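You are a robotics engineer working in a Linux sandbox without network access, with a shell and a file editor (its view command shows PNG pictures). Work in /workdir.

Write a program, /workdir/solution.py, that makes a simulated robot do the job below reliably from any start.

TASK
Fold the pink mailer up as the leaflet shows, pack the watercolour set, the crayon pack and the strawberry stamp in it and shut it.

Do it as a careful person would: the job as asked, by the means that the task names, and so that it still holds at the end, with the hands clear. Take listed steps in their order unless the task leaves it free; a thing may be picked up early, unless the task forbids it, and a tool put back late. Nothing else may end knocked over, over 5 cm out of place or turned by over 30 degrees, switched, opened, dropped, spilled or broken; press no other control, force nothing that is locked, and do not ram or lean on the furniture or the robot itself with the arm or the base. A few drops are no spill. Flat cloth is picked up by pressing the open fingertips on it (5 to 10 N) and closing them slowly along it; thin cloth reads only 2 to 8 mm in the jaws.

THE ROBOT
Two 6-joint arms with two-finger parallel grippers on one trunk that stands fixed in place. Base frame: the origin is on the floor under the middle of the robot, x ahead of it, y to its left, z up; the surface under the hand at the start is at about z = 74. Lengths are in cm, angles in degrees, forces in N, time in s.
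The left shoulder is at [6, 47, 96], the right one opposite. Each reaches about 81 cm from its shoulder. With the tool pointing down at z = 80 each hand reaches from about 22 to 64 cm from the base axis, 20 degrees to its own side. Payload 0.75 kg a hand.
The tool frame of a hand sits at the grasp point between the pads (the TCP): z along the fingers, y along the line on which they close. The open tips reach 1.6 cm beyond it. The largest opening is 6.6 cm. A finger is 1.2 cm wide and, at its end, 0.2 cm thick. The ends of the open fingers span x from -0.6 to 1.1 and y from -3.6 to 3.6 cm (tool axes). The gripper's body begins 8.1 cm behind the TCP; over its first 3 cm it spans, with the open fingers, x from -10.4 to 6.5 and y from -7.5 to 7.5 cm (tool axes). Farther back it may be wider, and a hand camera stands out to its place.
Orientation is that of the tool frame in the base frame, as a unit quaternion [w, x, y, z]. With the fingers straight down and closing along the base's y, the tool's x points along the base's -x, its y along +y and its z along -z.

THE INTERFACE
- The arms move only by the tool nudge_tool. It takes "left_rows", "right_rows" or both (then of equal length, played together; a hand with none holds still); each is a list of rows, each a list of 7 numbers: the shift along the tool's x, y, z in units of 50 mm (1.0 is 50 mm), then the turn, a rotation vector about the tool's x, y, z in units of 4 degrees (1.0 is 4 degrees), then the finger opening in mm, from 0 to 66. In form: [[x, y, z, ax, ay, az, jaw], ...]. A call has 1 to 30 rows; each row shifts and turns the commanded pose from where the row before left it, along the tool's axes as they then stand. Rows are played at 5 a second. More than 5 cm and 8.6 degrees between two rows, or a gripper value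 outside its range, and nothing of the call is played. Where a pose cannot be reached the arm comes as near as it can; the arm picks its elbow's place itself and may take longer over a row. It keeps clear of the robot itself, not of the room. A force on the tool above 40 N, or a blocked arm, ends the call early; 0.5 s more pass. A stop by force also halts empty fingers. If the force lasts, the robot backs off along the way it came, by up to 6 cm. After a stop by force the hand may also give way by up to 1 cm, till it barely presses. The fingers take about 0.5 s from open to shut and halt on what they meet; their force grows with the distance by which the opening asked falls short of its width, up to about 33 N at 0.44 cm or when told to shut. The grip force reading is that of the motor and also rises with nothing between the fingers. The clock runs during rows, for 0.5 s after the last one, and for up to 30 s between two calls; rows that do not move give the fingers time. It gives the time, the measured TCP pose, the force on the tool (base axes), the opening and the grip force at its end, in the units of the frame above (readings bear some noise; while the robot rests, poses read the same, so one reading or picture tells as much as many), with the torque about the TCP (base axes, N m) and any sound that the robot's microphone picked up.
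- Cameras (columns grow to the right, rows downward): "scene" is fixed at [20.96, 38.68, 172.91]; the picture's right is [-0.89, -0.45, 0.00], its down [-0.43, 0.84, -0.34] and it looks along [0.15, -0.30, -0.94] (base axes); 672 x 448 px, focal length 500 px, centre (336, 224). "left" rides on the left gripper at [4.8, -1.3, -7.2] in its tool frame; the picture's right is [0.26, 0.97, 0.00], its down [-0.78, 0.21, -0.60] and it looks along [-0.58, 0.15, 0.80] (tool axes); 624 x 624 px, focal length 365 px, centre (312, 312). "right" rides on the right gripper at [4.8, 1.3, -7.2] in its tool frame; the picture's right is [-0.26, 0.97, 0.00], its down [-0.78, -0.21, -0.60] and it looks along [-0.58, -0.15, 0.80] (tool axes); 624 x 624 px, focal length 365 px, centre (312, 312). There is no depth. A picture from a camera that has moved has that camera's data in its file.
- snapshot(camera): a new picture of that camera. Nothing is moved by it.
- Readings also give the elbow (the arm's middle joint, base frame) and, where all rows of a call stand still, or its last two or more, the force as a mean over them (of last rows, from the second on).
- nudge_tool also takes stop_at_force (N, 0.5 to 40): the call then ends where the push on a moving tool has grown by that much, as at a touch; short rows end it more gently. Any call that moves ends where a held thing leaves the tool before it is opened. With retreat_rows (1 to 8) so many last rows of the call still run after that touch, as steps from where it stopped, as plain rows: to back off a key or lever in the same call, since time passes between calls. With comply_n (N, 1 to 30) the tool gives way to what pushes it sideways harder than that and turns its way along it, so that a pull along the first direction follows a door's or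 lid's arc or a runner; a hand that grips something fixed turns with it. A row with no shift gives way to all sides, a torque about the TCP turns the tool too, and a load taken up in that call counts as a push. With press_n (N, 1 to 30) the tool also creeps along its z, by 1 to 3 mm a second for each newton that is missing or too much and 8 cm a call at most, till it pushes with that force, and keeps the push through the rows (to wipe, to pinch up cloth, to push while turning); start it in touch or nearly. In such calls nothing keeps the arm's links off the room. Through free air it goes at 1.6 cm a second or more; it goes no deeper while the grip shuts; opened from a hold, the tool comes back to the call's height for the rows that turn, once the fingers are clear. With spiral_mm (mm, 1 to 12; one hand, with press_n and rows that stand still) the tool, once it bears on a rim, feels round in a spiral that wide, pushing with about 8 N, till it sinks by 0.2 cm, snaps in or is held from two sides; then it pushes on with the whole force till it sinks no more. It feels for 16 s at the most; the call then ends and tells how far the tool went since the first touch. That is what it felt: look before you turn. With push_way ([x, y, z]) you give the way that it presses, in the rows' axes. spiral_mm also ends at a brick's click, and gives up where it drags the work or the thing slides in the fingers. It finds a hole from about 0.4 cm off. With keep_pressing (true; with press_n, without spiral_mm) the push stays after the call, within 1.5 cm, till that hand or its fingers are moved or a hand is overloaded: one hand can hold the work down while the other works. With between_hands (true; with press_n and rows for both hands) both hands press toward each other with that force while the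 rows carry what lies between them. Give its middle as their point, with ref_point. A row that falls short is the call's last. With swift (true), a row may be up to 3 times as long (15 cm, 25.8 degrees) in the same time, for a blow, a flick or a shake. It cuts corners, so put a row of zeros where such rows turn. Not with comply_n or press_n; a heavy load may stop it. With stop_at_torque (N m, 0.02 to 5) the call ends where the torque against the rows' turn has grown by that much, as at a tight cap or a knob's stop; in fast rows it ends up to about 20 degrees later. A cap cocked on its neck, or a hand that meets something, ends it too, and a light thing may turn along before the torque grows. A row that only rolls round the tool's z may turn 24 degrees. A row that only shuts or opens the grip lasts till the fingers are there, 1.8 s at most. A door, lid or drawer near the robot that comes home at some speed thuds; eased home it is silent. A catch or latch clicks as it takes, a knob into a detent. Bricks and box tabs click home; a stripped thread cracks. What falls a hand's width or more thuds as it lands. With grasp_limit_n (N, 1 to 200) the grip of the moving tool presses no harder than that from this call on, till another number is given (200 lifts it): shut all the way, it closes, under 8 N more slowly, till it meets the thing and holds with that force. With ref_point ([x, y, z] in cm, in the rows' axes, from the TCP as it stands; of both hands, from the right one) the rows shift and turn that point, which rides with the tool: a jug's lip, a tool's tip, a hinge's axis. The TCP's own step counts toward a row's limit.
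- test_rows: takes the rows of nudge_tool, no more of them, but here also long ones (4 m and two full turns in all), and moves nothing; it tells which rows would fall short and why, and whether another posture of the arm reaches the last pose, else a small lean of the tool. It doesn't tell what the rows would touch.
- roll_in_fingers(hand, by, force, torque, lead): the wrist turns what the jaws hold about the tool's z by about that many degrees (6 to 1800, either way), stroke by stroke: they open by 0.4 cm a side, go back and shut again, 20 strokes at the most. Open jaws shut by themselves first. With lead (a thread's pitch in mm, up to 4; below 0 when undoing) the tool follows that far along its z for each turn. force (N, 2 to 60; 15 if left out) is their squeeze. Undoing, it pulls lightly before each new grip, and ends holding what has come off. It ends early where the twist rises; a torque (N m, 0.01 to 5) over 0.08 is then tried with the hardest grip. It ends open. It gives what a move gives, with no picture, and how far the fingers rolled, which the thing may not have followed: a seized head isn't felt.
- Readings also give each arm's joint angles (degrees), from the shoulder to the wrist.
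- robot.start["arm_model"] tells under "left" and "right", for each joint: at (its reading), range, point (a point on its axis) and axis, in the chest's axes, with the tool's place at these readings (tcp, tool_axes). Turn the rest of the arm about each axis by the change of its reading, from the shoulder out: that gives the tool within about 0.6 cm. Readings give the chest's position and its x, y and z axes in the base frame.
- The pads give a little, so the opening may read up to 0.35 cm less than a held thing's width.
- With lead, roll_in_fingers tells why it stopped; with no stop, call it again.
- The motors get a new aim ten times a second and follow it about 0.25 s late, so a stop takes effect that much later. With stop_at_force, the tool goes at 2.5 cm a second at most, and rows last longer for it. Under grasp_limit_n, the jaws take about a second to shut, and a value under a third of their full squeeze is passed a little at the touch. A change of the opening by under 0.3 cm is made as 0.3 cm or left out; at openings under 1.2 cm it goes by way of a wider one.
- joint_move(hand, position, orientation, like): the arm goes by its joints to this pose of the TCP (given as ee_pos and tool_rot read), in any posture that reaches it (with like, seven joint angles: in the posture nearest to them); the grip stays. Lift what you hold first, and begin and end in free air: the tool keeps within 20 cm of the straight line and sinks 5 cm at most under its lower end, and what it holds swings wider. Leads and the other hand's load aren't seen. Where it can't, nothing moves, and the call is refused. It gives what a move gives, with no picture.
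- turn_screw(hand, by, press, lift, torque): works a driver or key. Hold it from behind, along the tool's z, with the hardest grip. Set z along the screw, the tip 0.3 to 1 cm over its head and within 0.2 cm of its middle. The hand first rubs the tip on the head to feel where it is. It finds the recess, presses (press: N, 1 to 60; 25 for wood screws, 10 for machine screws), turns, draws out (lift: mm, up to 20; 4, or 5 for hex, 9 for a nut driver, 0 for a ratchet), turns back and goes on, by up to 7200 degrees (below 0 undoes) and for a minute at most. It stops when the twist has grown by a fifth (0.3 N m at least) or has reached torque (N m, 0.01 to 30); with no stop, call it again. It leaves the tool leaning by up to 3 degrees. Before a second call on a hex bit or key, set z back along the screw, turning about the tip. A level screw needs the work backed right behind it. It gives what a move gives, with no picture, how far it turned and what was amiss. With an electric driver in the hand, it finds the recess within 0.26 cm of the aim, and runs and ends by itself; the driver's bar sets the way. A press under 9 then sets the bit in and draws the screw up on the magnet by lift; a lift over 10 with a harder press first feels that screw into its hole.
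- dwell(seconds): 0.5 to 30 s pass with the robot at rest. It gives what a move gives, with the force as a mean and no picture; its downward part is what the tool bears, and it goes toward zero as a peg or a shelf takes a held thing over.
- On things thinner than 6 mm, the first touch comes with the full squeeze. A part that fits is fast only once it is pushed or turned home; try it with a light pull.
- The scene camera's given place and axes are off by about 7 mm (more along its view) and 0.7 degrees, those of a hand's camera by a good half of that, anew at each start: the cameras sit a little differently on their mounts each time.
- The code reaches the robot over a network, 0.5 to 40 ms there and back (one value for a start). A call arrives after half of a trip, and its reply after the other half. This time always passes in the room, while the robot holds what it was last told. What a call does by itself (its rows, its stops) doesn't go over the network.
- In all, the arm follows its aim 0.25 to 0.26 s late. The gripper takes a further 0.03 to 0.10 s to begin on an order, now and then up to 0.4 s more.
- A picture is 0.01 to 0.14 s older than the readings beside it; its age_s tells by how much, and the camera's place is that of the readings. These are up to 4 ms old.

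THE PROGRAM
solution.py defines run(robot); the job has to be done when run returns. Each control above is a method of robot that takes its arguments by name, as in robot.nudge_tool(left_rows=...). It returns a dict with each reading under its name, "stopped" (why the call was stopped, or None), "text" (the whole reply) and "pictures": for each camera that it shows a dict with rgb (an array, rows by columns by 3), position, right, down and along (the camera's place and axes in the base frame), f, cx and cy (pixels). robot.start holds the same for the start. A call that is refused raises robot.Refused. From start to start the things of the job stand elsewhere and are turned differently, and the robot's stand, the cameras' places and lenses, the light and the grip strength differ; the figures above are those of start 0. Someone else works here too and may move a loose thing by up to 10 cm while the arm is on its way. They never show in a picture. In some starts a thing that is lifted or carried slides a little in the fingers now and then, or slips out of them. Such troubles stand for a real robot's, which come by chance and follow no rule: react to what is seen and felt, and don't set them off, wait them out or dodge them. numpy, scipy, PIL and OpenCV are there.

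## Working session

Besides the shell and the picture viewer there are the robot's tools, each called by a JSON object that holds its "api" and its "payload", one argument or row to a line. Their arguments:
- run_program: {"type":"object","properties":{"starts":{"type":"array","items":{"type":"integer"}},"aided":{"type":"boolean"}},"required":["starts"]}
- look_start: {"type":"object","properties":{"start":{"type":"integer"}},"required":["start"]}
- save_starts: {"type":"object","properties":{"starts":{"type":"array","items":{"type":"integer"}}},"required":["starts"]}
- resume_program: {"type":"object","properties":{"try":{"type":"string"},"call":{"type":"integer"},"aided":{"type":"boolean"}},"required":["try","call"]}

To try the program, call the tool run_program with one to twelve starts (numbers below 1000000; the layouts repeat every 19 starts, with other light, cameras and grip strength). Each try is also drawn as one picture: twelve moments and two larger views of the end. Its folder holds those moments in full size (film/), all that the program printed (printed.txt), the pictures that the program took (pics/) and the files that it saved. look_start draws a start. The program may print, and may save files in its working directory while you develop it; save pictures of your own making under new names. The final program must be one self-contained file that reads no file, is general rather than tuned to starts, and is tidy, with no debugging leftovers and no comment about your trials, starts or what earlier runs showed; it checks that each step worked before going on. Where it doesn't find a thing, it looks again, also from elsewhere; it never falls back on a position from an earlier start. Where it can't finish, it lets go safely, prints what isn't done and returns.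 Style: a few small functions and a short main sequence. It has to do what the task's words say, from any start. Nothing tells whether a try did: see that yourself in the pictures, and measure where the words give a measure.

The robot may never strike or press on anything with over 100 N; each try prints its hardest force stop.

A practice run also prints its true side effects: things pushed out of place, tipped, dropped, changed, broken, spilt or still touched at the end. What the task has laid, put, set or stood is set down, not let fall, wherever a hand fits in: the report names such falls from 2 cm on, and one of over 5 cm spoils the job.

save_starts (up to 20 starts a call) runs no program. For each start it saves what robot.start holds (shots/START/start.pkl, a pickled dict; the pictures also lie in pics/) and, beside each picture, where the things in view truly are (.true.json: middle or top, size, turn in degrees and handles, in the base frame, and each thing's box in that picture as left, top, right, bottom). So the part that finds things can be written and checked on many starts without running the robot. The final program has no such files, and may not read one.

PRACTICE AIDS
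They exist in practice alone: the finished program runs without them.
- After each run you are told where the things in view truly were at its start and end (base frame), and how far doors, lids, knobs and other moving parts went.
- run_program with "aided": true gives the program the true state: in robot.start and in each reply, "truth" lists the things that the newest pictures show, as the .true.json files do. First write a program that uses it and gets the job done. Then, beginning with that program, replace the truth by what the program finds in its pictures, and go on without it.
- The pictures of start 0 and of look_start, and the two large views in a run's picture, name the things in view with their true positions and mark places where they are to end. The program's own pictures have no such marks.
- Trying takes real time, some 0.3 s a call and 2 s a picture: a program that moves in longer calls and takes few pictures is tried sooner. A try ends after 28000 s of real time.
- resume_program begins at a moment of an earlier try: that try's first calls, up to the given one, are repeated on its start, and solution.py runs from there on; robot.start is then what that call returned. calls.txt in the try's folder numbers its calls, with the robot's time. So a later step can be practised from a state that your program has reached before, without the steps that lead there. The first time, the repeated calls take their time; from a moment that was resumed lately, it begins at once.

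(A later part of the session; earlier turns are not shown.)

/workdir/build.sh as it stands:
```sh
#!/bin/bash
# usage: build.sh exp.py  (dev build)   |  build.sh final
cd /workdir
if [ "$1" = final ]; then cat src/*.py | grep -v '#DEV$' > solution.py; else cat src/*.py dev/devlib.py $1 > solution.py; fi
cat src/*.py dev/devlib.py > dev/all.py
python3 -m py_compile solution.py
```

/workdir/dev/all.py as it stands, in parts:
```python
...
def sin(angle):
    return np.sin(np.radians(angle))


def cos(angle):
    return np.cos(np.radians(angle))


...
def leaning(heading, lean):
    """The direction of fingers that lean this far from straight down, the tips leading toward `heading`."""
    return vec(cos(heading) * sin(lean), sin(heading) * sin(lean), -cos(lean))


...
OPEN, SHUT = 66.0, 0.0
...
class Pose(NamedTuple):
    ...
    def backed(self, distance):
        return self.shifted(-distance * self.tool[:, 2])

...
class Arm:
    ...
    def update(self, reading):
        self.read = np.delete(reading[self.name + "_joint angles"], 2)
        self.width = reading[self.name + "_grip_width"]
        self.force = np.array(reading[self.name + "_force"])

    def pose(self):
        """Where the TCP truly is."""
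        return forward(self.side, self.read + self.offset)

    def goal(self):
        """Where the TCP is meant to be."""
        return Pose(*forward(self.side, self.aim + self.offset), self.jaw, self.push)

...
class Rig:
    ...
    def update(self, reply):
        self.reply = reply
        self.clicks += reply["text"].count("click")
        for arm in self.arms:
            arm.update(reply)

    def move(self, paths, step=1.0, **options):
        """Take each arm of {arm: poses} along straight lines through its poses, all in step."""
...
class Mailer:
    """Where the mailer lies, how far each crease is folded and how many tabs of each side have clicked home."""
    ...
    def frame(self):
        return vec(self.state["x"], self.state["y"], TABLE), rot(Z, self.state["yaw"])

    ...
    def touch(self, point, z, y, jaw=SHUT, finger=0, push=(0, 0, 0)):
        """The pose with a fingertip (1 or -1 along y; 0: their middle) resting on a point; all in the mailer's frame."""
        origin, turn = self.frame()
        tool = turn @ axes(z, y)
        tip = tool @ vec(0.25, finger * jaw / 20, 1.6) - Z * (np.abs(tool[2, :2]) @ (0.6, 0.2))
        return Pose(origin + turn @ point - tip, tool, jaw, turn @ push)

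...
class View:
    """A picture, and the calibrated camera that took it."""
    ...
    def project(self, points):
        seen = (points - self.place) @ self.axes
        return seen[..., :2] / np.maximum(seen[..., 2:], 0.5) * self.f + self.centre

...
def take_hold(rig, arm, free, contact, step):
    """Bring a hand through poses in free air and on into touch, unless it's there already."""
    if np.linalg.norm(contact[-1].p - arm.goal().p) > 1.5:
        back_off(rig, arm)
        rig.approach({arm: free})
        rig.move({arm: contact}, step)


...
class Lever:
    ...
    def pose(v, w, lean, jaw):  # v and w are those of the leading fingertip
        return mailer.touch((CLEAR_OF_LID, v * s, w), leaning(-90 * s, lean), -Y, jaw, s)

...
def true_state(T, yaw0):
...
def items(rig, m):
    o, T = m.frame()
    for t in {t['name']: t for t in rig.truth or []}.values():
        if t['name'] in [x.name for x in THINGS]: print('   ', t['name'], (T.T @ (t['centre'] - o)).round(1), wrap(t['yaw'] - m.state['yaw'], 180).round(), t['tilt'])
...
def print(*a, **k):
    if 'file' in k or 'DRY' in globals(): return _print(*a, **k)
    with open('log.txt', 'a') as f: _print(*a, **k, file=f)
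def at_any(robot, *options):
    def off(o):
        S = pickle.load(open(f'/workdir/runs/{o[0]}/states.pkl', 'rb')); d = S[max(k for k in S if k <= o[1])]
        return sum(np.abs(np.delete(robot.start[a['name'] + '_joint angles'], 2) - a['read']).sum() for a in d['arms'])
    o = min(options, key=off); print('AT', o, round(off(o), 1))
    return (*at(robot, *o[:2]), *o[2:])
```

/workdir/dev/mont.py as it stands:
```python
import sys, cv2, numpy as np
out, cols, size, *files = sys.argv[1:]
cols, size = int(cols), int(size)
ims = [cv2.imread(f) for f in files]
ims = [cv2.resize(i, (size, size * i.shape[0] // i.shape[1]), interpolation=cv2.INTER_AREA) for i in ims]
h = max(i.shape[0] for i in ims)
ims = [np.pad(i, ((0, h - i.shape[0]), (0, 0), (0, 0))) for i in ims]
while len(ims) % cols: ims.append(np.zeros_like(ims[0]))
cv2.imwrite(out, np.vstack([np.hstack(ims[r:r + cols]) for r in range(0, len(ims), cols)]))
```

{"api": "resume_program", "payload": {
  "try": "093_start52",
  "call": 229,
  "aided": true
}}

```text
start 52: the program ran to its end; ended at 770 s after 52 calls; force stops 0; side effects: prize left front ear is still touched; prize left back ear is still touched; picture: runs/103_start52/film.png
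truly, at the start (base frame, cm): pink mailer middle [29.1, 3.0, 74.1], turned -109.0 degrees; watercolour set middle [39.3, -29.3, 75.7], turned -90.0 degrees; pink mailer inside top [29.5, 2.9, 74.3], turned -109.0 degrees; crayon pack middle [30.5, -29.6, 75.7], turned -85.0 degrees; strawberry stamp middle [48.1, -29.0, 75.8], turned -83.0 degrees; pink mailer back wall middle [38.6, -0.3, 74.1], turned to -0.0 degrees (shut 90.0, open 0.0); prize board middle [39.3, -29.3, 74.4], turned -88.0 degrees; pink mailer left back ear middle [43.0, 12.5, 74.1], turned to 0.0 degrees (shut 90.0, open 0.0); pink mailer lid middle [47.9, -3.6, 74.1], turned to 0.0 degrees (shut 90.0, open 0.0); pink mailer left outer wall middle [33.8, 16.4, 74.1], turned to 0.0 degrees (shut 90.0, open 0.0); pink mailer right back ear middle [34.0, -13.0, 74.1], turned to 0.0 degrees (shut 90.0, open 0.0); pink mailer front wall middle [19.7, 6.3, 74.1], turned to 0.0 degrees (shut 90.0, open 0.0); pink mailer right outer wall middle [24.4, -10.4, 74.1], turned to 0.0 degrees (shut 90.0, open 0.0); pink mailer left lid wing middle [52.1, 7.9, 74.1], turned to 0.0 degrees (shut 90.0, open 0.0); pink mailer left wall top middle [35.1, 20.0, 74.1], turned to 0.0 degrees (shut 90.0, open 0.0); pink mailer right lid wing middle [44.0, -15.2, 74.1], turned to 0.0 degrees (shut 90.0, open 0.0)
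truly, at the end (base frame, cm): pink mailer middle [35.3, 11.4, 74.1], turned -95.0 degrees; watercolour set middle [39.3, -29.3, 75.7], turned -90.0 degrees; pink mailer inside top [35.7, 11.4, 74.3], turned -95.0 degrees; crayon pack middle [30.5, -29.6, 75.7], turned -85.0 degrees; strawberry stamp middle [48.1, -29.0, 75.8], turned -83.0 degrees; pink mailer left front ear middle [32.6, 21.9, 77.3], turned to 94.6 degrees (shut 90.0, open 0.0); pink mailer left back ear middle [40.2, 22.1, 77.7], turned to 79.4 degrees (shut 90.0, open 0.0); pink mailer left outer wall middle [36.5, 25.6, 74.2], turned to 0.6 degrees (shut 90.0, open 0.0); pink mailer left wall top middle [36.8, 29.3, 74.2], turned to 0.6 degrees (shut 90.0, open 0.0); pink mailer left lid wing middle [45.4, 22.8, 87.3], turned to -2.7 degrees (shut 90.0, open 0.0); pink mailer front wall middle [28.7, 11.9, 77.5], turned to 91.5 degrees (shut 90.0, open 0.0); pink mailer back wall middle [42.2, 10.8, 77.6], turned to 84.9 degrees (shut 90.0, open 0.0); pink mailer left inner wall middle [37.1, 33.0, 74.3], turned to -0.1 degrees (shut 90.0, open 0.0); pink mailer lid middle [44.2, 10.6, 87.2], turned to -10.2 degrees (shut 90.0, open 0.0); pink mailer right inner wall middle [34.6, 3.0, 78.8], turned to 97.0 degrees (shut 90.0, open 0.0); pink mailer right wall top middle [34.4, 0.7, 81.2], turned to 46.4 degrees (shut 90.0, open 0.0)
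truly, parts that move: pink mailer back wall turns from 90 (shut) to 0 (open) degrees: -0 at the start, -0 to 92 on the way, 84.9 at the end; pink mailer left back ear turns from 90 (shut) to 0 (open) degrees: 0 at the start, 0 to 87.9 on the way, 79.4 at the end; pink mailer lid turns from 90 (shut) to 0 (open) degrees: 0 at the start, -25.2 to 9.2 on the way, -10.2 at the end; pink mailer left outer wall turns from 90 (shut) to 0 (open) degrees: 0 at the start, 0 to 2.1 on the way, 0.6 at the end; pink mailer right back ear turns from 90 (shut) to 0 (open) degrees: 0 at the start, 0 to 92.1 on the way, 89.6 at the end; pink mailer front wall turns from 90 (shut) to 0 (open) degrees: 0 at the start, 0 to 91.5 on the way, 91.5 at the end; pink mailer right outer wall turns from 90 (shut) to 0 (open) degrees: 0 at the start, 0 to 90.4 on the way, 89.6 at the end; pink mailer left lid wing turns from 90 (shut) to 0 (open) degrees: 0 at the start, -2.8 to 0 on the way, -2.7 at the end
```

```bash
cd /workdir; for d in $(ls -d runs/* | tail -2); do echo "## $d"; cat $d/log.txt | cut -c1-180 | head -30; done
```

```text
## runs/102_start54
AT ('093_start54', 240) 0.3
resumed from state 240 at call 240
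[lifted] #246 x=34.9 y=11.9 yaw=-5 front=89 back=76 lid=4 Lfe=83 Lbe=78 Lw=-3 Rbe=82
[held] #248 x=34.9 y=11.9 yaw=-5 front=88 back=92 lid=5 Lfe=83 Lbe=79 Lw=-3 Rbe=88
  () l miss [0.1 0.1 0.2] 2deg F [ 4.  2. 22.] w 2.4
[leant] #254 x=35.9 y=11.3 yaw=1 front=88 back=92 lid=-20 Lfe=83 Lbe=75 Lw=-3
  () l miss [-0.   0.   0.2] 2deg F [ 2.  1. 22.] w 2.43 r miss [-0.5  0.3  0.2] 1deg F [-14.  -6.   6.] w 1.09
[left] #256 x=35.9 y=11.3 yaw=1 front=88 back=92 lid=-5 Lfe=83 Lbe=75 Lw=-3 Ri=16
  () l miss [-0.   0.   0.2] 2deg F [ 2.  1. 22.] w 2.43 r miss [ 0.1 -0.1 -0.1] 0deg F [12.  7. -8.] w 4.96
[low] #263 x=35.9 y=11.5 yaw=1 front=86 back=92 lid=-8 Lfe=83 Lbe=80 Lw=-3 Rfe=91 Rbe=92 Ro=90 Rt=17 Ri=134
  () r miss [ 0.6 -0.3  0.2] 1deg F [-12. -29.   8.] w 3.81
[squeezed] #265 x=35.8 y=11.8 yaw=0 front=86 back=91 lid=-7 Lfe=83 Lbe=84 Lw=-3 Rfe=90 Rbe=90 Ro=90 Rt=57 Ri=123
  () r miss [ 0.4 -0.2 -0.2] 1deg F [10. 17. -5.] w 0.85
[seated] #267 x=35.7 y=11.8 yaw=0 front=86 back=91 lid=-7 Lfe=82 Lbe=83 Lw=-3 Rfe=90 Rbe=90 Ro=90 Rt=60 Ri=120
  () r miss [ 0.2 -0.3 -0.6] 1deg F [ 5.  8. 29.] w 0.95
[squeezed] #271 x=35.7 y=11.9 yaw=1 front=91 back=88 lid=-7 Lfe=89 Lbe=81 Lw=-3 Rfe=90 Rbe=90 Ro=90 Rt=58 Ri=122
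  () r miss [ 0.4 -0.2 -0.6] 1deg F [  0.   1. -10.] w 0.87
[seated] #273 x=35.6 y=11.8 yaw=0 front=91 back=88 lid=-7 Lfe=87 Lbe=79 Lw=-3 Rfe=90 Rbe=90 Ro=90 Rt=60 Ri=120
  () r miss [ 0.3 -0.3 -0.6] 1deg F [ 2.  3. 27.] w 0.99
[squeezed] #277 x=35.8 y=12.0 yaw=-1 front=91 back=89 lid=-7 Lfe=88 Lbe=87 Lw=-3 Rfe=90 Rbe=90 Ro=90 Rt=58 Ri=122
  () r miss [ 0.3  0.  -0.3] 1deg F [ -2.  -3. -10.] w 0.85
[seated] #279 x=35.8 y=12.0 yaw=-1 front=91 back=89 lid=-7 Lfe=86 Lbe=85 Lw=-3 Rfe=90 Rbe=90 Ro=90 Rt=60 Ri=119
  () r miss [ 0.2 -0.1 -0.5] 1deg F [ 3.  6. 24.] w 0.97
[squeezed] #283 x=35.9 y=12.1 yaw=-1 front=91 back=83 lid=-7 Lfe=92 Lbe=78 Lw=-3 Rfe=90 Rbe=90 Ro=90 Rt=58 Ri=122
  () r miss [ 0.6 -0.  -0.2] 1deg F [12. 19. -2.] w 0.83
[seated] #285 x=35.9 y=11.9 yaw=-1 front=91 back=83 lid=-7 Lfe=91 Lbe=78 Lw=-3 Rfe=90 Rbe=90 Ro=90 Rt=60 Ri=120
  () r miss [ 0.3 -0.1 -0.5] 1deg F [-5. -8. 29.] w 0.95
[look] #292 t=801 x=36.5(!35.9) y=11.6 yaw=-1 front=96 back=78 lid=-4 Lfe=88 Lbe=94(!78) Rfe=85 Rbe=87 Ro=68(!89) Rt=56(!47) Ri=61(!99) e=0.97
## runs/103_start52
AT ('093_start52', 229) 0.1
resumed from state 229 at call 229
[lifted] #235 x=35.1 y=11.5 yaw=-5 front=88 back=79 lid=9 Lfe=86 Lbe=80 Lw=-3 Rbe=81
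[held] #237 x=35.1 y=11.5 yaw=-5 front=87 back=92 lid=9 Lfe=86 Lbe=80 Lw=-3 Rbe=88
  () l miss [0.4 0.2 0.3] 2deg F [ 6.  3. 20.] w 2.38
[leant] #243 x=35.5 y=11.2 yaw=-3 front=87 back=92 lid=-25 Lfe=86 Lbe=80 Lw=-3
  () l miss [0.3 0.1 0.3] 2deg F [ 3.  2. 23.] w 2.42 r miss [-0.4  0.4  0.5] 1deg F [-13.  -6.   7.] w 1.0
[left] #245 x=35.5 y=11.2 yaw=-3 front=87 back=92 lid=-8 Lfe=86 Lbe=80 Lw=-3 Ri=20
  () l miss [0.3 0.1 0.3] 2deg F [ 2.  1. 22.] w 2.4 r miss [ 0.1  0.  -0.1] 0deg F [11.  7. -8.] w 4.95
[low] #252 x=35.5 y=11.2 yaw=-3 front=84 back=92 lid=-11 Lfe=86 Lbe=80 Lw=-3 Rfe=91 Rbe=92 Ro=90 Rt=21 Ri=130
  () r miss [ 0.6 -0.   0. ] 1deg F [ -9. -22.   7.] w 3.77
[squeezed] #254 x=35.3 y=11.4 yaw=-4 front=85 back=91 lid=-10 Lfe=86 Lbe=83 Lw=-3 Rfe=90 Rbe=90 Ro=90 Rt=57 Ri=122
  () r miss [ 0.2 -0.1 -0.3] 1deg F [ 9. 17. -7.] w 0.82
[seated] #256 x=35.3 y=11.4 yaw=-4 front=85 back=91 lid=-10 Lfe=86 Lbe=83 Lw=-3 Rfe=90 Rbe=90 Ro=90 Rt=59 Ri=120
  () r miss [ 0.1 -0.2 -0.4] 0deg F [-1. -2. 25.] w 0.93
[squeezed] #260 x=35.2 y=11.4 yaw=-3 front=91 back=91 lid=-10 Lfe=90 Lbe=80 Lw=-3 Rfe=90 Rbe=90 Ro=90 Rt=57 Ri=122
  () r miss [ 0.2 -0.2 -0.4] 1deg F [  2.   6. -11.] w 0.82
[seated] #262 x=35.2 y=11.3 yaw=-3 front=91 back=91 lid=-10 Lfe=89 Lbe=79 Lw=-3 Rfe=90 Rbe=90 Ro=90 Rt=60 Ri=120
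  () r miss [ 0.  -0.2 -0.4] 1deg F [-1. -1. 23.] w 0.93
[squeezed] #266 x=35.4 y=11.5 yaw=-4 front=90 back=91 lid=-10 Lfe=86 Lbe=88 Lw=-3 Rfe=90 Rbe=90 Ro=90 Rt=58 Ri=122
  () r miss [ 0.3  0.  -0.2] 1deg F [ 5.  8. -8.] w 0.82
[seated] #268 x=35.4 y=11.5 yaw=-4 front=90 back=91 lid=-10 Lfe=86 Lbe=87 Lw=-3 Rfe=90 Rbe=90 Ro=90 Rt=60 Ri=120
  () r miss [ 0.2  0.  -0.4] 1deg F [ 8. 17. 21.] w 0.93
[squeezed] #272 x=35.5 y=11.6 yaw=-4 front=91 back=91 lid=-10 Lfe=94 Lbe=84 Lw=-3 Rfe=90 Rbe=90 Ro=90 Rt=58 Ri=122
  () r miss [ 0.6  0.1 -0.2] 1deg F [ 11.  18. -10.] w 0.82
[seated] #274 x=35.2 y=11.4 yaw=-5 front=91 back=91 lid=-10 Lfe=90 Lbe=79 Lw=-3 Rfe=90 Rbe=90 Ro=90 Rt=60 Ri=120
  () r miss [ 0.1 -0.1 -0.4] 0deg F [ 9. 19. 33.] w 0.9
[look] #281 t=770 x=35.2 y=11.6 yaw=-4 front=97(!92) back=80 lid=-5(!-10) Lfe=98 Lbe=90(!79) Rfe=86 Rbe=81 Ro=77(!88) Rt=52(!46) Ri=63(!97) e=0.95
```

```bash
cd /workdir; python3 - <<'EOF'
import re,glob
for d in sorted(glob.glob('runs/09[03]_start*')+glob.glob('runs/086_start*')):
    L=open(d+'/log.txt').read().split('\n'); st=None; out=[]
    for l in L:
        if l.startswith('=='): st=l.split()[1]
        if st=='9':
            m=re.match(r'\[(low|squeezed|seated)\]',l)
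            if m:
                g=lambda k:(re.search(r' %s=(-?\d+)'%k,l) or [0,'-'])[1]
                out.append(f"{m[1][:2]} {g('front')}/{g('back')} {g('Rt')}+{g('Ri')}"+(f" lid{g('lid')}" if not out else ''))
            if 'click' in l: out.append('CLICK')
    print(d[5:], ' | '.join(out[:9]))
EOF
```

```text
086_start1 lo 86/87 98+54 lid4 | sq 86/87 70+110 | CLICK | se 87/88 83+97
086_start12 lo 85/89 95+58 lid5 | sq 85/89 71+109 | CLICK | se 86/90 82+98
086_start13 lo 86/88 98+56 lid4 | sq 86/88 72+108 | CLICK | se 88/89 83+97
086_start14 lo 82/88 63+92 lid7 | sq 83/88 62+118 | se 84/89 64+116 | sq 84/90 61+119 | se 84/90 64+116 | sq 84/90 60+120 | se 84/91 62+117
086_start15 lo 86/87 98+53 lid6 | sq 86/87 70+110 | CLICK | se 87/87 80+100
086_start16 lo 85/87 95+57 lid5 | sq 85/87 70+110 | CLICK | se 86/88 83+98
086_start17 lo 85/86 93+59 lid5 | sq 85/86 71+109 | CLICK | se 86/87 83+98
086_start2 lo 84/88 86+66 lid5 | sq 84/88 69+111 | se 84/88 73+107 | sq 85/88 73+107 | se 86/89 78+102 | sq 86/89 77+104 | se 86/88 78+102
086_start3 lo 84/88 69+86 lid8 | sq 84/88 68+112 | CLICK | se 84/88 83+98
086_start4 
086_start5 lo 86/88 98+53 lid5 | sq 86/87 71+109 | CLICK | se 87/88 83+98
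086_start6 lo 86/88 98+54 lid6 | sq 86/88 71+109 | CLICK | se 87/89 84+96
090_start19 lo 90/89 98+56 lid4 | sq 90/88 74+106 | CLICK | se 90/89 83+97
090_start21 lo 90/87 98+53 lid4 | sq 89/87 70+110 | CLICK | se 90/87 81+100
090_start22 lo 86/87 98+53 lid7 | sq 86/87 71+109 | CLICK | se 87/88 82+98
090_start23 lo 85/89 92+61 lid6 | sq 85/89 70+110 | CLICK | se 86/90 82+98
090_start24 lo 87/87 99+53 lid8 | sq 87/87 71+109 | CLICK | se 88/87 84+97
090_start26 lo 84/85 88+64 lid5 | sq 84/85 70+110 | se 85/85 78+102 | sq 86/86 78+102 | CLICK | se 86/86 80+100
090_start27 lo 91/88 65+88 lid5 | sq 91/88 64+116 | se 91/88 65+115 | sq 91/88 61+119 | se 91/88 61+118 | sq 91/88 59+120 | se 91/89 61+119 | lo 91/89 49+104 | sq 91/89 58+122
090_start28 lo 88/87 99+53 lid5 | sq 88/88 70+110 | CLICK | se 89/89 83+97
090_start29 lo 86/87 97+54 lid6 | sq 86/87 71+109 | CLICK | se 87/88 84+96
090_start32 lo 91/89 98+54 lid4 | sq 91/89 71+109 | CLICK | se 91/89 83+98
090_start33 lo 85/87 95+58 lid10 | sq 85/87 70+110 | CLICK | se 86/88 83+97
090_start35 lo 90/88 99+52 lid5 | sq 90/88 71+109 | CLICK | se 90/88 83+97
093_start38 lo 88/88 98+54 lid6 | sq 88/88 71+109 | CLICK | se 88/88 82+98
093_start39 lo 87/89 99+54 lid4 | sq 86/89 74+106 | CLICK | se 87/89 84+96
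093_start42 lo 88/88 100+53 lid4 | sq 87/88 71+109 | CLICK | se 88/88 82+99
093_start43 lo 85/84 70+83 lid5 | sq 85/84 68+112 | se 85/84 69+111 | sq 91/84 75+106 | se 91/84 75+106 | sq 88/86 73+107 | se 88/87 75+105 | sq 91/84 74+106 | se 91/84 74+106
093_start44 lo 91/84 89+64 lid8 | sq 91/84 70+110 | CLICK | se 91/85 82+99
093_start46 lo 86/89 99+53 lid5 | sq 86/89 70+110 | CLICK | se 87/90 83+97
093_start49 lo 86/86 98+54 lid5 | sq 86/85 71+109 | CLICK | se 87/87 82+98
093_start50 lo 85/88 91+63 lid5 | sq 85/88 70+110 | CLICK | se 85/89 82+98
093_start52 lo 77/74 11+68 lid10 | sq 77/74 -+34 | se 77/74 5+49 | sq 77/73 -+32 | se 77/73 -+37 | sq 77/73 -+32 | se 77/73 -+31 | sq 78/73 -+30 | se 78/73 -+30
093_start53 lo 91/84 65+88 lid8 | sq 91/84 64+116 | se 91/84 64+116 | sq 91/83 59+120 | se 91/83 61+119 | sq 91/84 59+120 | se 91/84 61+118 | sq 91/83 59+121 | se 91/83 60+119
093_start54 lo 91/80 47+104 lid5 | sq 91/82 56+123 | se 91/82 59+120 | sq 91/83 58+122 | se 91/83 60+120 | sq 91/83 58+122 | se 91/83 60+120 | sq 91/83 58+122 | se 91/83 60+120
093_start55 lo 88/89 98+54 lid4 | sq 88/89 70+110 | CLICK | se 88/89 83+98
```

```bash
cd /workdir; ls runs | tail -14 | tr '\n' ' '; for d in runs/094*; do echo "## $d"; cut -c1-130 $d/log.txt; done; for s in 52 53 54 43; do grep -A3 -B1 '^== 9' runs/093_start$s/log.txt | head -1 | cut -c1-150; done
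```

```text
093_start52 093_start53 093_start54 093_start55 094_start54 095_start52 096_start55 097_start55 098_start55 099_start54 100_start52 101_start55 102_start54 103_start52 ## runs/094_start54
AT ('093_start54', 240) 0.3
resumed from state 240 at call 240
[above] #245 x=34.9 y=11.9 yaw=-5 front=75 back=70 lid=5 Lfe=82 Lbe=78 Lw=-3 Rfe=84
  () l miss [0.5 0.3 0.1] 0deg F [-8.  4.  6.] w 6.6
[(6.8, 66.0)] #248 x=34.9 y=11.9 yaw=-5 front=77 back=70 lid=5 Lfe=83 Lbe=78 Lw=-3 Rfe=84
  () l miss [ 0.1 -0.   0.1] 0deg F [-7.  3.  8.] w 6.58
[(6.5, 66.0, 3)] #251 x=34.9 y=11.9 yaw=-5 front=79 back=69 lid=5 Lfe=84 Lbe=78 Lw=-3 Rfe=84
  () l miss [0.4 0.  0.4] 1deg F [-6.  4. 18.] w 6.53
[(6.2, 48, 5)] #254 x=34.9 y=11.9 yaw=-5 front=84 back=75 lid=5 Lfe=85 Lbe=78 Lw=-3 Rfe=84
  () l miss [0.4 0.1 0.4] 2deg F [-5.  5. 20.] w 4.71
[(5.8, 32, 7)] #257 x=34.9 y=11.9 yaw=-5 front=88 back=81 lid=5 Lfe=86 Lbe=79 Lw=-3 Rfe=84
  () l miss [0.3 0.1 0.4] 2deg F [-11.   7.  26.] w 3.03
[(5.5, 22, 6)] #260 x=34.9 y=11.9 yaw=-5 front=92 back=86 lid=4 Lfe=86 Lbe=80 Lw=-3 Rfe=88
  () l miss [ 0.3 -0.   0.3] 1deg F [-2.  5. 23.] w 2.07
[look] #229 t=653 x=35.2 y=11.7 yaw=-5 front=77 back=69 lid=9 Lfe=97(!86) Lbe=88(!79) Rfe=80 Rbe=81 Ro=36 Ri=26(!20) e=0.98
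[look] #213 t=621 x=34.9 y=11.9 yaw=-5 front=75 back=68 lid=8 Lfe=85 Lbe=86(!80) Rfe=87 Rbe=85 Ro=38 Ri=21 e=0.99
[look] #240 t=685 x=35.6(!34.9) y=11.6 yaw=-5 front=77 back=71 Lfe=87 Lbe=88(!78) Rfe=84 Rbe=87(!82) Ro=40 Ri=15 e=0.99
[look] #224 t=656 x=35.4 y=11.9 yaw=-5 front=77 back=69 Lfe=90(!81) Lbe=86(!80) Rfe=93(!83) Rbe=89(!83) Ro=36 Ri=23 e=0.97
```

```bash
cd /workdir; ls runs/094_start54/pics/*left.png; python3 dev/mont.py /tmp/m.png 3 520 $(ls runs/094_start54/pics/*left.png | tail -6)
```

```text
runs/094_start54/pics/291_left.png
runs/094_start54/pics/294_left.png
runs/094_start54/pics/297_left.png
runs/094_start54/pics/300_left.png
runs/094_start54/pics/303_left.png
runs/094_start54/pics/306_left.png
```

View /tmp/m.png

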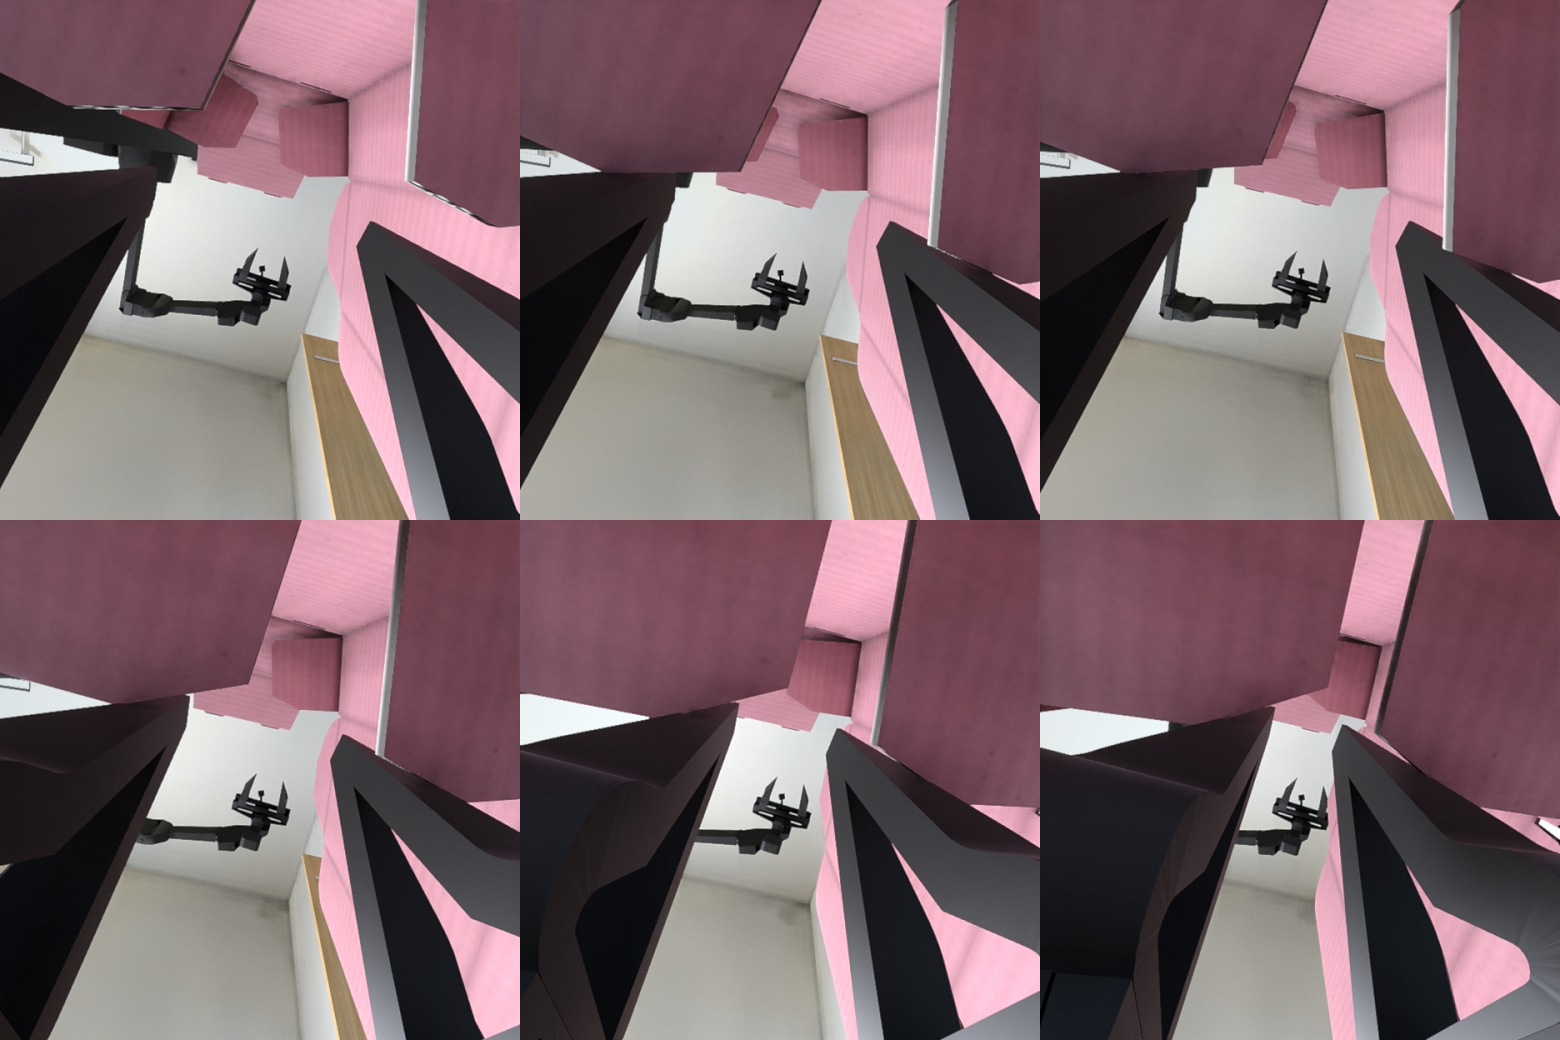

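```bash
cd /workdir; cat > dev/e49.py <<'EOF'
def on_ears(mailer, height, jaw, load=0, shift=0, roll=0):
    return mailer.touch((shift - 0.15, 8.6 - load / 25, height), leaning(-93, 72), X * cos(roll) + Z * sin(roll), jaw, 0, -load * Z)
EARS = []
def note(rig, m, tag):
    v = View(rig, rig.left); T = list(rig.truth or []); View(rig); T += rig.truth or []
    st = true_state(T, m.state['yaw']); a = rig.left
    piv = {t['name']: t['now'] for t in T if 'now' in t and ('front wall' in t['name'] or 'back wall' in t['name'])}
    print(tag, 'x %.1f yaw %.0f front %.1f back %.1f' % (st['x'], st['yaw'], st['front'], st['back']), 'miss', (m.frame()[1].T @ (a.pose()[0] - a.goal()[0])).round(1), 'z %.2f' % a.pose()[0][2], a.force.round(), a.width)
    with open('ears.pkl', 'ab') as f: pickle.dump((dict({k: x for k, x in v.__dict__.items() if k not in ('rig', 'arm', 'truth', 'rgb')}, png=cv2.imencode('.png', v.rgb)[1]), dict(m.state), st, a.pose(), a.width), f)
def run(robot):
    rig, m = at_any(robot, ('093_start54', 240), ('093_start52', 229), ('093_start53', 213))[:2]
    arm = rig.left
    take_hold(rig, arm, [on_ears(m, 13, OPEN).backed(5), on_ears(m, 8.2, OPEN, 0, 0.7)], [on_ears(m, 6.9, OPEN, 0, 0.7)], 0.3)
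    for p in ((6.6, OPEN, 3, 0.7), (6.3, 48, 5, 0.5), (5.9, 32, 6, 0.3), (5.7, 26, 6, 0.3), (5.7, 26, 6, 0.3, 10), (5.7, 26, 6, 0.3, 0), (5.7, 26, 6, 0.3, -10), (5.7, 26, 6, 0.3, 0),
              (5.7, 26, 6, -0.1), (5.7, 26, 6, 0.3), (5.7, 26, 6, 0.7), (5.7, 26, 6, 0.3), (5.8, 30, 6, 0.3), (5.9, 34, 6, 0.3), (5.8, 30, 6, 0.3), (5.7, 26, 6, 0.3), (5.6, 22, 6, 0.3), (5.7, 26, 6, 0.3)):
        rig.move({arm: [on_ears(m, *p)]}, 0.3)
        note(rig, m, str(p))
EOF
./build.sh dev/e49.py
```

```text
(no output)
```

{"api": "resume_program", "payload": {
  "try": "093_start54",
  "call": 240,
  "aided": true
}}

```text
start 54: the program ran to its end; ended at 716 s after 58 calls; force stops 0; side effects: prize left front ear is still touched; prize left back ear is still touched; picture: runs/104_start54/film.png
truly, at the start (base frame, cm): pink mailer middle [29.3, 2.2, 74.2], turned -76.0 degrees; watercolour set middle [35.6, -26.6, 75.7], turned -94.0 degrees; pink mailer inside top [29.7, 2.3, 74.3], turned -76.0 degrees; crayon pack middle [26.8, -26.2, 75.8], turned -89.0 degrees; strawberry stamp middle [44.4, -27.0, 75.8], turned -87.0 degrees; prize board middle [35.6, -26.6, 74.5], turned -92.0 degrees; pink mailer right inner wall middle [34.5, -18.8, 74.1], turned to -0.0 degrees (shut 90.0, open 0.0); pink mailer front wall middle [19.6, -0.1, 74.1], turned to 0.0 degrees (shut 90.0, open 0.0); pink mailer right outer wall middle [32.7, -11.6, 74.2], turned to 0.0 degrees (shut 90.0, open 0.0); pink mailer back wall middle [39.1, 4.6, 74.2], turned to -0.0 degrees (shut 90.0, open 0.0); pink mailer right front ear middle [22.9, -13.2, 74.1], turned to -0.0 degrees (shut 90.0, open 0.0); pink mailer right wall top middle [33.6, -15.2, 74.2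], turned to -0.0 degrees (shut 90.0, open 0.0); pink mailer right back ear middle [42.2, -8.5, 74.2], turned to -0.0 degrees (shut 90.0, open 0.0); pink mailer left outer wall middle [26.0, 16.1, 74.2], turned to -0.0 degrees (shut 90.0, open 0.0); pink mailer left front ear middle [16.5, 13.0, 74.1], turned to 0.0 degrees (shut 90.0, open 0.0); pink mailer left back ear middle [35.8, 17.7, 74.2], turned to 0.0 degrees (shut 90.0, open 0.0)
truly, at the end (base frame, cm): pink mailer middle [34.5, 11.8, 74.1], turned -96.0 degrees; watercolour set middle [35.1, -26.2, 75.7], turned -95.0 degrees; pink mailer inside top [34.9, 11.7, 74.3], turned -96.0 degrees; crayon pack middle [26.4, -25.9, 75.7], turned -89.0 degrees; strawberry stamp middle [43.9, -26.6, 75.8], turned -88.0 degrees; pink mailer left back ear middle [39.7, 22.5, 77.6], turned to 77.1 degrees (shut 90.0, open 0.0); pink mailer left front ear middle [31.7, 23.0, 77.7], turned to 83.3 degrees (shut 90.0, open 0.0); pink mailer left outer wall middle [36.1, 25.9, 74.2], turned to 0.1 degrees (shut 90.0, open 0.0); pink mailer left lid wing middle [42.9, 23.2, 87.5], turned to -3.0 degrees (shut 90.0, open 0.0); pink mailer left wall top middle [36.4, 29.7, 74.2], turned to 0.9 degrees (shut 90.0, open 0.0); pink mailer back wall middle [41.4, 11.1, 77.6], turned to 86.2 degrees (shut 90.0, open 0.0); pink mailer front wall middle [27.6, 12.5, 77.5], turned to 83.5 degrees (shut 90.0, open 0.0); pink mailer lid middle [41.5, 11.0, 87.4], turned to 4.9 degrees (shut 90.0, open 0.0); pink mailer left inner wall middle [36.8, 33.3, 74.2], turned to 0.1 degrees (shut 90.0, open 0.0); pink mailer tuck flap middle [41.3, 11.1, 97.0], turned to 0.1 degrees (shut 90.0, open 0.0); pink mailer right front ear middle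 [29.4, 1.4, 77.7], turned to 83.5 degrees (shut 90.0, open 0.0)
truly, parts that move: pink mailer right inner wall turns from 90 (shut) to 0 (open) degrees: -0 at the start, -0 to 16 on the way, 16 at the end; pink mailer front wall turns from 90 (shut) to 0 (open) degrees: 0 at the start, 0 to 88.3 on the way, 83.5 at the end; pink mailer right outer wall turns from 90 (shut) to 0 (open) degrees: 0 at the start, 0 to 39.1 on the way, 39.1 at the end; pink mailer back wall turns from 90 (shut) to 0 (open) degrees: -0 at the start, -0 to 92 on the way, 86.2 at the end; pink mailer right front ear turns from 90 (shut) to 0 (open) degrees: -0 at the start, -0 to 83.5 on the way, 83.5 at the end; pink mailer right wall top turns from 90 (shut) to 0 (open) degrees: -0 at the start, -0 to 1.4 on the way, 1.4 at the end; pink mailer right back ear turns from 90 (shut) to 0 (open) degrees: -0 at the start, -0 to 88.2 on the way, 81.9 at the end; pink mailer left outer wall turns from 90 (shut) to 0 (open) degrees: -0 at the start, -0 to 0.1 on the way, 0.1 at the end
```

{"api": "resume_program", "payload": {
  "try": "093_start52",
  "call": 229,
  "aided": true
}}

```text
start 52: the program ran to its end; ended at 684 s after 58 calls; force stops 0; side effects: prize left front ear is still touched; prize left back ear is still touched; picture: runs/105_start52/film.png
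truly, at the start (base frame, cm): pink mailer middle [29.1, 3.0, 74.1], turned -109.0 degrees; watercolour set middle [39.3, -29.3, 75.7], turned -90.0 degrees; pink mailer inside top [29.5, 2.9, 74.3], turned -109.0 degrees; crayon pack middle [30.5, -29.6, 75.7], turned -85.0 degrees; strawberry stamp middle [48.1, -29.0, 75.8], turned -83.0 degrees; pink mailer back wall middle [38.6, -0.3, 74.1], turned to -0.0 degrees (shut 90.0, open 0.0); prize board middle [39.3, -29.3, 74.4], turned -88.0 degrees; pink mailer left back ear middle [43.0, 12.5, 74.1], turned to 0.0 degrees (shut 90.0, open 0.0); pink mailer lid middle [47.9, -3.6, 74.1], turned to 0.0 degrees (shut 90.0, open 0.0); pink mailer left outer wall middle [33.8, 16.4, 74.1], turned to 0.0 degrees (shut 90.0, open 0.0); pink mailer right back ear middle [34.0, -13.0, 74.1], turned to 0.0 degrees (shut 90.0, open 0.0); pink mailer front wall middle [19.7, 6.3, 74.1], turned to 0.0 degrees (shut 90.0, open 0.0); pink mailer right outer wall middle [24.4, -10.4, 74.1], turned to 0.0 degrees (shut 90.0, open 0.0); pink mailer left lid wing middle [52.1, 7.9, 74.1], turned to 0.0 degrees (shut 90.0, open 0.0); pink mailer left wall top middle [35.1, 20.0, 74.1], turned to 0.0 degrees (shut 90.0, open 0.0); pink mailer right lid wing middle [44.0, -15.2, 74.1], turned to 0.0 degrees (shut 90.0, open 0.0)
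truly, at the end (base frame, cm): pink mailer middle [35.1, 11.4, 74.1], turned -96.0 degrees; watercolour set middle [39.3, -29.3, 75.7], turned -90.0 degrees; pink mailer inside top [35.5, 11.4, 74.3], turned -96.0 degrees; crayon pack middle [30.5, -29.6, 75.7], turned -85.0 degrees; strawberry stamp middle [48.1, -29.0, 75.8], turned -83.0 degrees; pink mailer left back ear middle [40.0, 22.0, 77.5], turned to 80.3 degrees (shut 90.0, open 0.0); pink mailer left front ear middle [32.1, 22.6, 77.8], turned to 84.3 degrees (shut 90.0, open 0.0); pink mailer left outer wall middle [36.6, 25.6, 74.2], turned to 0.1 degrees (shut 90.0, open 0.0); pink mailer left lid wing middle [42.4, 23.0, 87.5], turned to -2.8 degrees (shut 90.0, open 0.0); pink mailer left wall top middle [37.0, 29.3, 74.2], turned to 0.7 degrees (shut 90.0, open 0.0); pink mailer back wall middle [41.8, 10.7, 77.6], turned to 88.3 degrees (shut 90.0, open 0.0); pink mailer lid middle [41.0, 10.8, 87.4], turned to 9.4 degrees (shut 90.0, open 0.0); pink mailer front wall middle [28.0, 12.2, 77.5], turned to 81.4 degrees (shut 90.0, open 0.0); pink mailer left inner wall middle [37.4, 33.0, 74.2], turned to -0.0 degrees (shut 90.0, open 0.0); pink mailer tuck flap middle [39.7, 11.0, 96.8], turned to 0.1 degrees (shut 90.0, open 0.0); pink mailer right back ear middle [37.7, 0.2, 77.5], turned to 82.4 degrees (shut 90.0, open 0.0)
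truly, parts that move: pink mailer back wall turns from 90 (shut) to 0 (open) degrees: -0 at the start, -0 to 92 on the way, 88.3 at the end; pink mailer left back ear turns from 90 (shut) to 0 (open) degrees: 0 at the start, 0 to 83.7 on the way, 80.3 at the end; pink mailer lid turns from 90 (shut) to 0 (open) degrees: 0 at the start, 0 to 9.6 on the way, 9.4 at the end; pink mailer left outer wall turns from 90 (shut) to 0 (open) degrees: 0 at the start, 0 to 0.1 on the way, 0.1 at the end; pink mailer right back ear turns from 90 (shut) to 0 (open) degrees: 0 at the start, 0 to 88.1 on the way, 82.4 at the end; pink mailer front wall turns from 90 (shut) to 0 (open) degrees: 0 at the start, 0 to 85.7 on the way, 81.4 at the end; pink mailer right outer wall turns from 90 (shut) to 0 (open) degrees: 0 at the start, 0 to 36.6 on the way, 36.6 at the end; pink mailer left lid wing turns from 90 (shut) to 0 (open) degrees: 0 at the start, -2.8 to 0 on the way, -2.8 at the end
```

```bash
cd /workdir; for d in $(ls -d runs/* | tail -2); do echo "## $d"; cat $d/log.txt | cut -c1-180 | head -30; done
```

```text
## runs/104_start54
AT ('093_start54', 240) 0.3
resumed from state 240 at call 240
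(6.6, 66.0, 3, 0.7) x 35.0 yaw -5 front 75.6 back 68.5 miss [0.2 0.1 0.3] z 82.18 [-9.  5. 16.] 6.54
(6.3, 48, 5, 0.5) x 35.0 yaw -5 front 76.4 back 77.0 miss [0.3 0.  0.3] z 81.95 [ 4.  2. 17.] 4.66
(5.9, 32, 6, 0.3) x 35.0 yaw -5 front 80.1 back 83.8 miss [0.4 0.1 0.3] z 81.53 [ 8.  2. 20.] 2.99
(5.7, 26, 6, 0.3) x 35.0 yaw -5 front 82.7 back 86.5 miss [0.3 0.1 0.3] z 81.33 [ 3.  2. 22.] 2.4
(5.7, 26, 6, 0.3, 10) x 34.6 yaw -6 front 88.3 back 82.5 miss [0.4 0.1 0.2] z 81.24 [12. -0. 14.] 2.4
(5.7, 26, 6, 0.3, 0) x 34.6 yaw -6 front 83.4 back 87.1 miss [0.1 0.  0.3] z 81.30 [-2.  3. 24.] 2.35
(5.7, 26, 6, 0.3, -10) x 34.6 yaw -6 front 78.7 back 92.0 miss [-0.3 -0.2  0.3] z 81.32 [-10.   3.  26.] 2.4
(5.7, 26, 6, 0.3, 0) x 34.6 yaw -6 front 83.4 back 87.4 miss [ 0.  -0.1  0.3] z 81.33 [-0.  3. 23.] 2.36
(5.7, 26, 6, -0.1) x 34.6 yaw -6 front 83.3 back 87.2 miss [ 0.4 -0.1  0.3] z 81.31 [12. -1. 11.] 2.41
(5.7, 26, 6, 0.3) x 34.6 yaw -6 front 83.8 back 87.1 miss [ 0.1 -0.   0.3] z 81.30 [-11.   5.  26.] 2.38
(5.7, 26, 6, 0.7) x 34.6 yaw -6 front 83.9 back 87.0 miss [-0.3 -0.1  0.3] z 81.27 [-16.   6.  27.] 2.36
(5.7, 26, 6, 0.3) x 34.6 yaw -6 front 83.7 back 87.1 miss [ 0.1 -0.1  0.3] z 81.27 [ 8. -0. 15.] 2.4
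(5.8, 30, 6, 0.3) x 34.6 yaw -6 front 81.7 back 84.9 miss [ 0.2 -0.   0.3] z 81.45 [ 9. -1.  8.] 2.86
(5.9, 34, 6, 0.3) x 34.6 yaw -6 front 79.9 back 83.3 miss [ 0.1 -0.   0.3] z 81.53 [ 8. -2.  8.] 3.25
(5.8, 30, 6, 0.3) x 34.6 yaw -6 front 81.6 back 84.7 miss [0.1 0.  0.3] z 81.45 [ 6.  0. 12.] 2.82
(5.7, 26, 6, 0.3) x 34.5 yaw -6 front 83.6 back 86.3 miss [0.  0.  0.3] z 81.28 [-2.  1. 20.] 2.36
(5.6, 22, 6, 0.3) x 34.5 yaw -6 front 83.9 back 86.5 miss [0.1 0.  0.4] z 81.29 [-7.  3. 27.] 2.31
(5.7, 26, 6, 0.3) x 34.5 yaw -6 front 83.5 back 86.2 miss [0.1 0.  0.3] z 81.32 [ 1.  2. 17.] 2.4
## runs/105_start52
AT ('093_start52', 229) 0.1
resumed from state 229 at call 229
(6.6, 66.0, 3, 0.7) x 35.2 yaw -5 front 75.1 back 67.6 miss [0.4 0.  0.3] z 82.25 [-8.  4. 18.] 6.55
(6.3, 48, 5, 0.5) x 35.2 yaw -5 front 75.0 back 78.6 miss [ 0.1 -0.2  0.4] z 81.99 [ 2.  3. 18.] 4.67
(5.9, 32, 6, 0.3) x 35.2 yaw -5 front 78.1 back 86.6 miss [ 0.2 -0.1  0.4] z 81.59 [ 6. -0. 18.] 3.02
(5.7, 26, 6, 0.3) x 35.2 yaw -5 front 79.8 back 89.4 miss [ 0.2 -0.1  0.4] z 81.43 [-1. -1. 21.] 2.45
(5.7, 26, 6, 0.3, 10) x 35.1 yaw -6 front 85.7 back 85.4 miss [0.5 0.1 0.3] z 81.33 [ 3.  0. 16.] 2.42
(5.7, 26, 6, 0.3, 0) x 35.1 yaw -5 front 81.6 back 89.5 miss [ 0.1 -0.1  0.3] z 81.35 [ 1.  2. 23.] 2.35
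(5.7, 26, 6, 0.3, -10) x 35.1 yaw -5 front 78.4 back 92.0 miss [-0.1 -0.2  0.5] z 81.51 [-5.  1. 23.] 2.52
(5.7, 26, 6, 0.3, 0) x 35.1 yaw -6 front 81.3 back 90.2 miss [ 0.  -0.1  0.3] z 81.35 [ 2.  2. 21.] 2.4
(5.7, 26, 6, -0.1) x 35.1 yaw -6 front 81.5 back 90.2 miss [ 0.4 -0.   0.4] z 81.37 [11. -1. 11.] 2.4
(5.7, 26, 6, 0.3) x 35.1 yaw -6 front 82.0 back 90.0 miss [0.1 0.  0.3] z 81.34 [-14.   5.  27.] 2.4
(5.7, 26, 6, 0.7) x 35.1 yaw -6 front 82.2 back 89.8 miss [-0.2 -0.   0.4] z 81.36 [-16.   6.  26.] 2.4
(5.7, 26, 6, 0.3) x 35.1 yaw -6 front 81.9 back 89.8 miss [ 0.2 -0.1  0.4] z 81.37 [ 8. -1. 14.] 2.42
(5.8, 30, 6, 0.3) x 35.1 yaw -6 front 80.0 back 87.7 miss [ 0.2 -0.   0.4] z 81.53 [10. -2.  8.] 2.88
(5.9, 34, 6, 0.3) x 35.1 yaw -6 front 78.8 back 85.9 miss [ 0.3 -0.1  0.4] z 81.60 [7. 1. 7.] 3.23
(5.8, 30, 6, 0.3) x 35.1 yaw -6 front 80.2 back 87.5 miss [ 0.2 -0.   0.4] z 81.47 [ 6.  2. 11.] 2.83
(5.7, 26, 6, 0.3) x 35.1 yaw -6 front 81.8 back 88.4 miss [ 0.2 -0.   0.4] z 81.37 [ 2.  1. 19.] 2.35
(5.6, 22, 6, 0.3) x 35.1 yaw -6 front 81.9 back 88.5 miss [ 0.2 -0.1  0.5] z 81.38 [-1.  0. 24.] 2.35
(5.7, 26, 6, 0.3) x 35.1 yaw -6 front 81.4 back 88.3 miss [ 0.2 -0.1  0.4] z 81.40 [-4.  1. 20.] 2.4
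```

```bash
cd /workdir; cat > dev/ears.py <<'EOF'
import sys, glob, pickle
exec(open('/workdir/dev/all.py').read().split('_print = print')[0])
def records(d):
    with open(d + '/ears.pkl', 'rb') as f:
        while True:
            try: yield pickle.load(f)
            except EOFError: return
def load(r):
    v = View.__new__(View); v.__dict__.update(r[0]); v.rgb = cv2.imdecode(r[0]['png'], 1); m = Mailer(0, 0, 0); m.state.update(r[1]); return v, m
def front_view(view, mailer, scale=50):
    origin, turn = mailer.frame()
    w, u = np.mgrid[1.5:6:1 / scale, -4:4:1 / scale]
    pixels = view.project(origin + np.stack([u, np.full_like(u, 11.3), w], -1) @ turn.T).astype(np.float32)
    return cv2.remap(view.rgb, pixels[..., 0], pixels[..., 1], cv2.INTER_LINEAR)
if __name__ == '__main__':
    ims = []
    for d in sys.argv[1:]:
        for i, r in enumerate(records(d)):
            if i in (0, 1, 3, 4, 6, 13): ims.append(front_view(*load(r))[::-1, :, ::-1])
    rows = [np.hstack(ims[i:i + 3]) for i in range(0, len(ims) // 3 * 3, 3)]
    cv2.imwrite('/tmp/m.png', np.vstack(rows))
EOF
python3 dev/ears.py runs/104_start54 runs/105_start52
```

```text
(no output)
```

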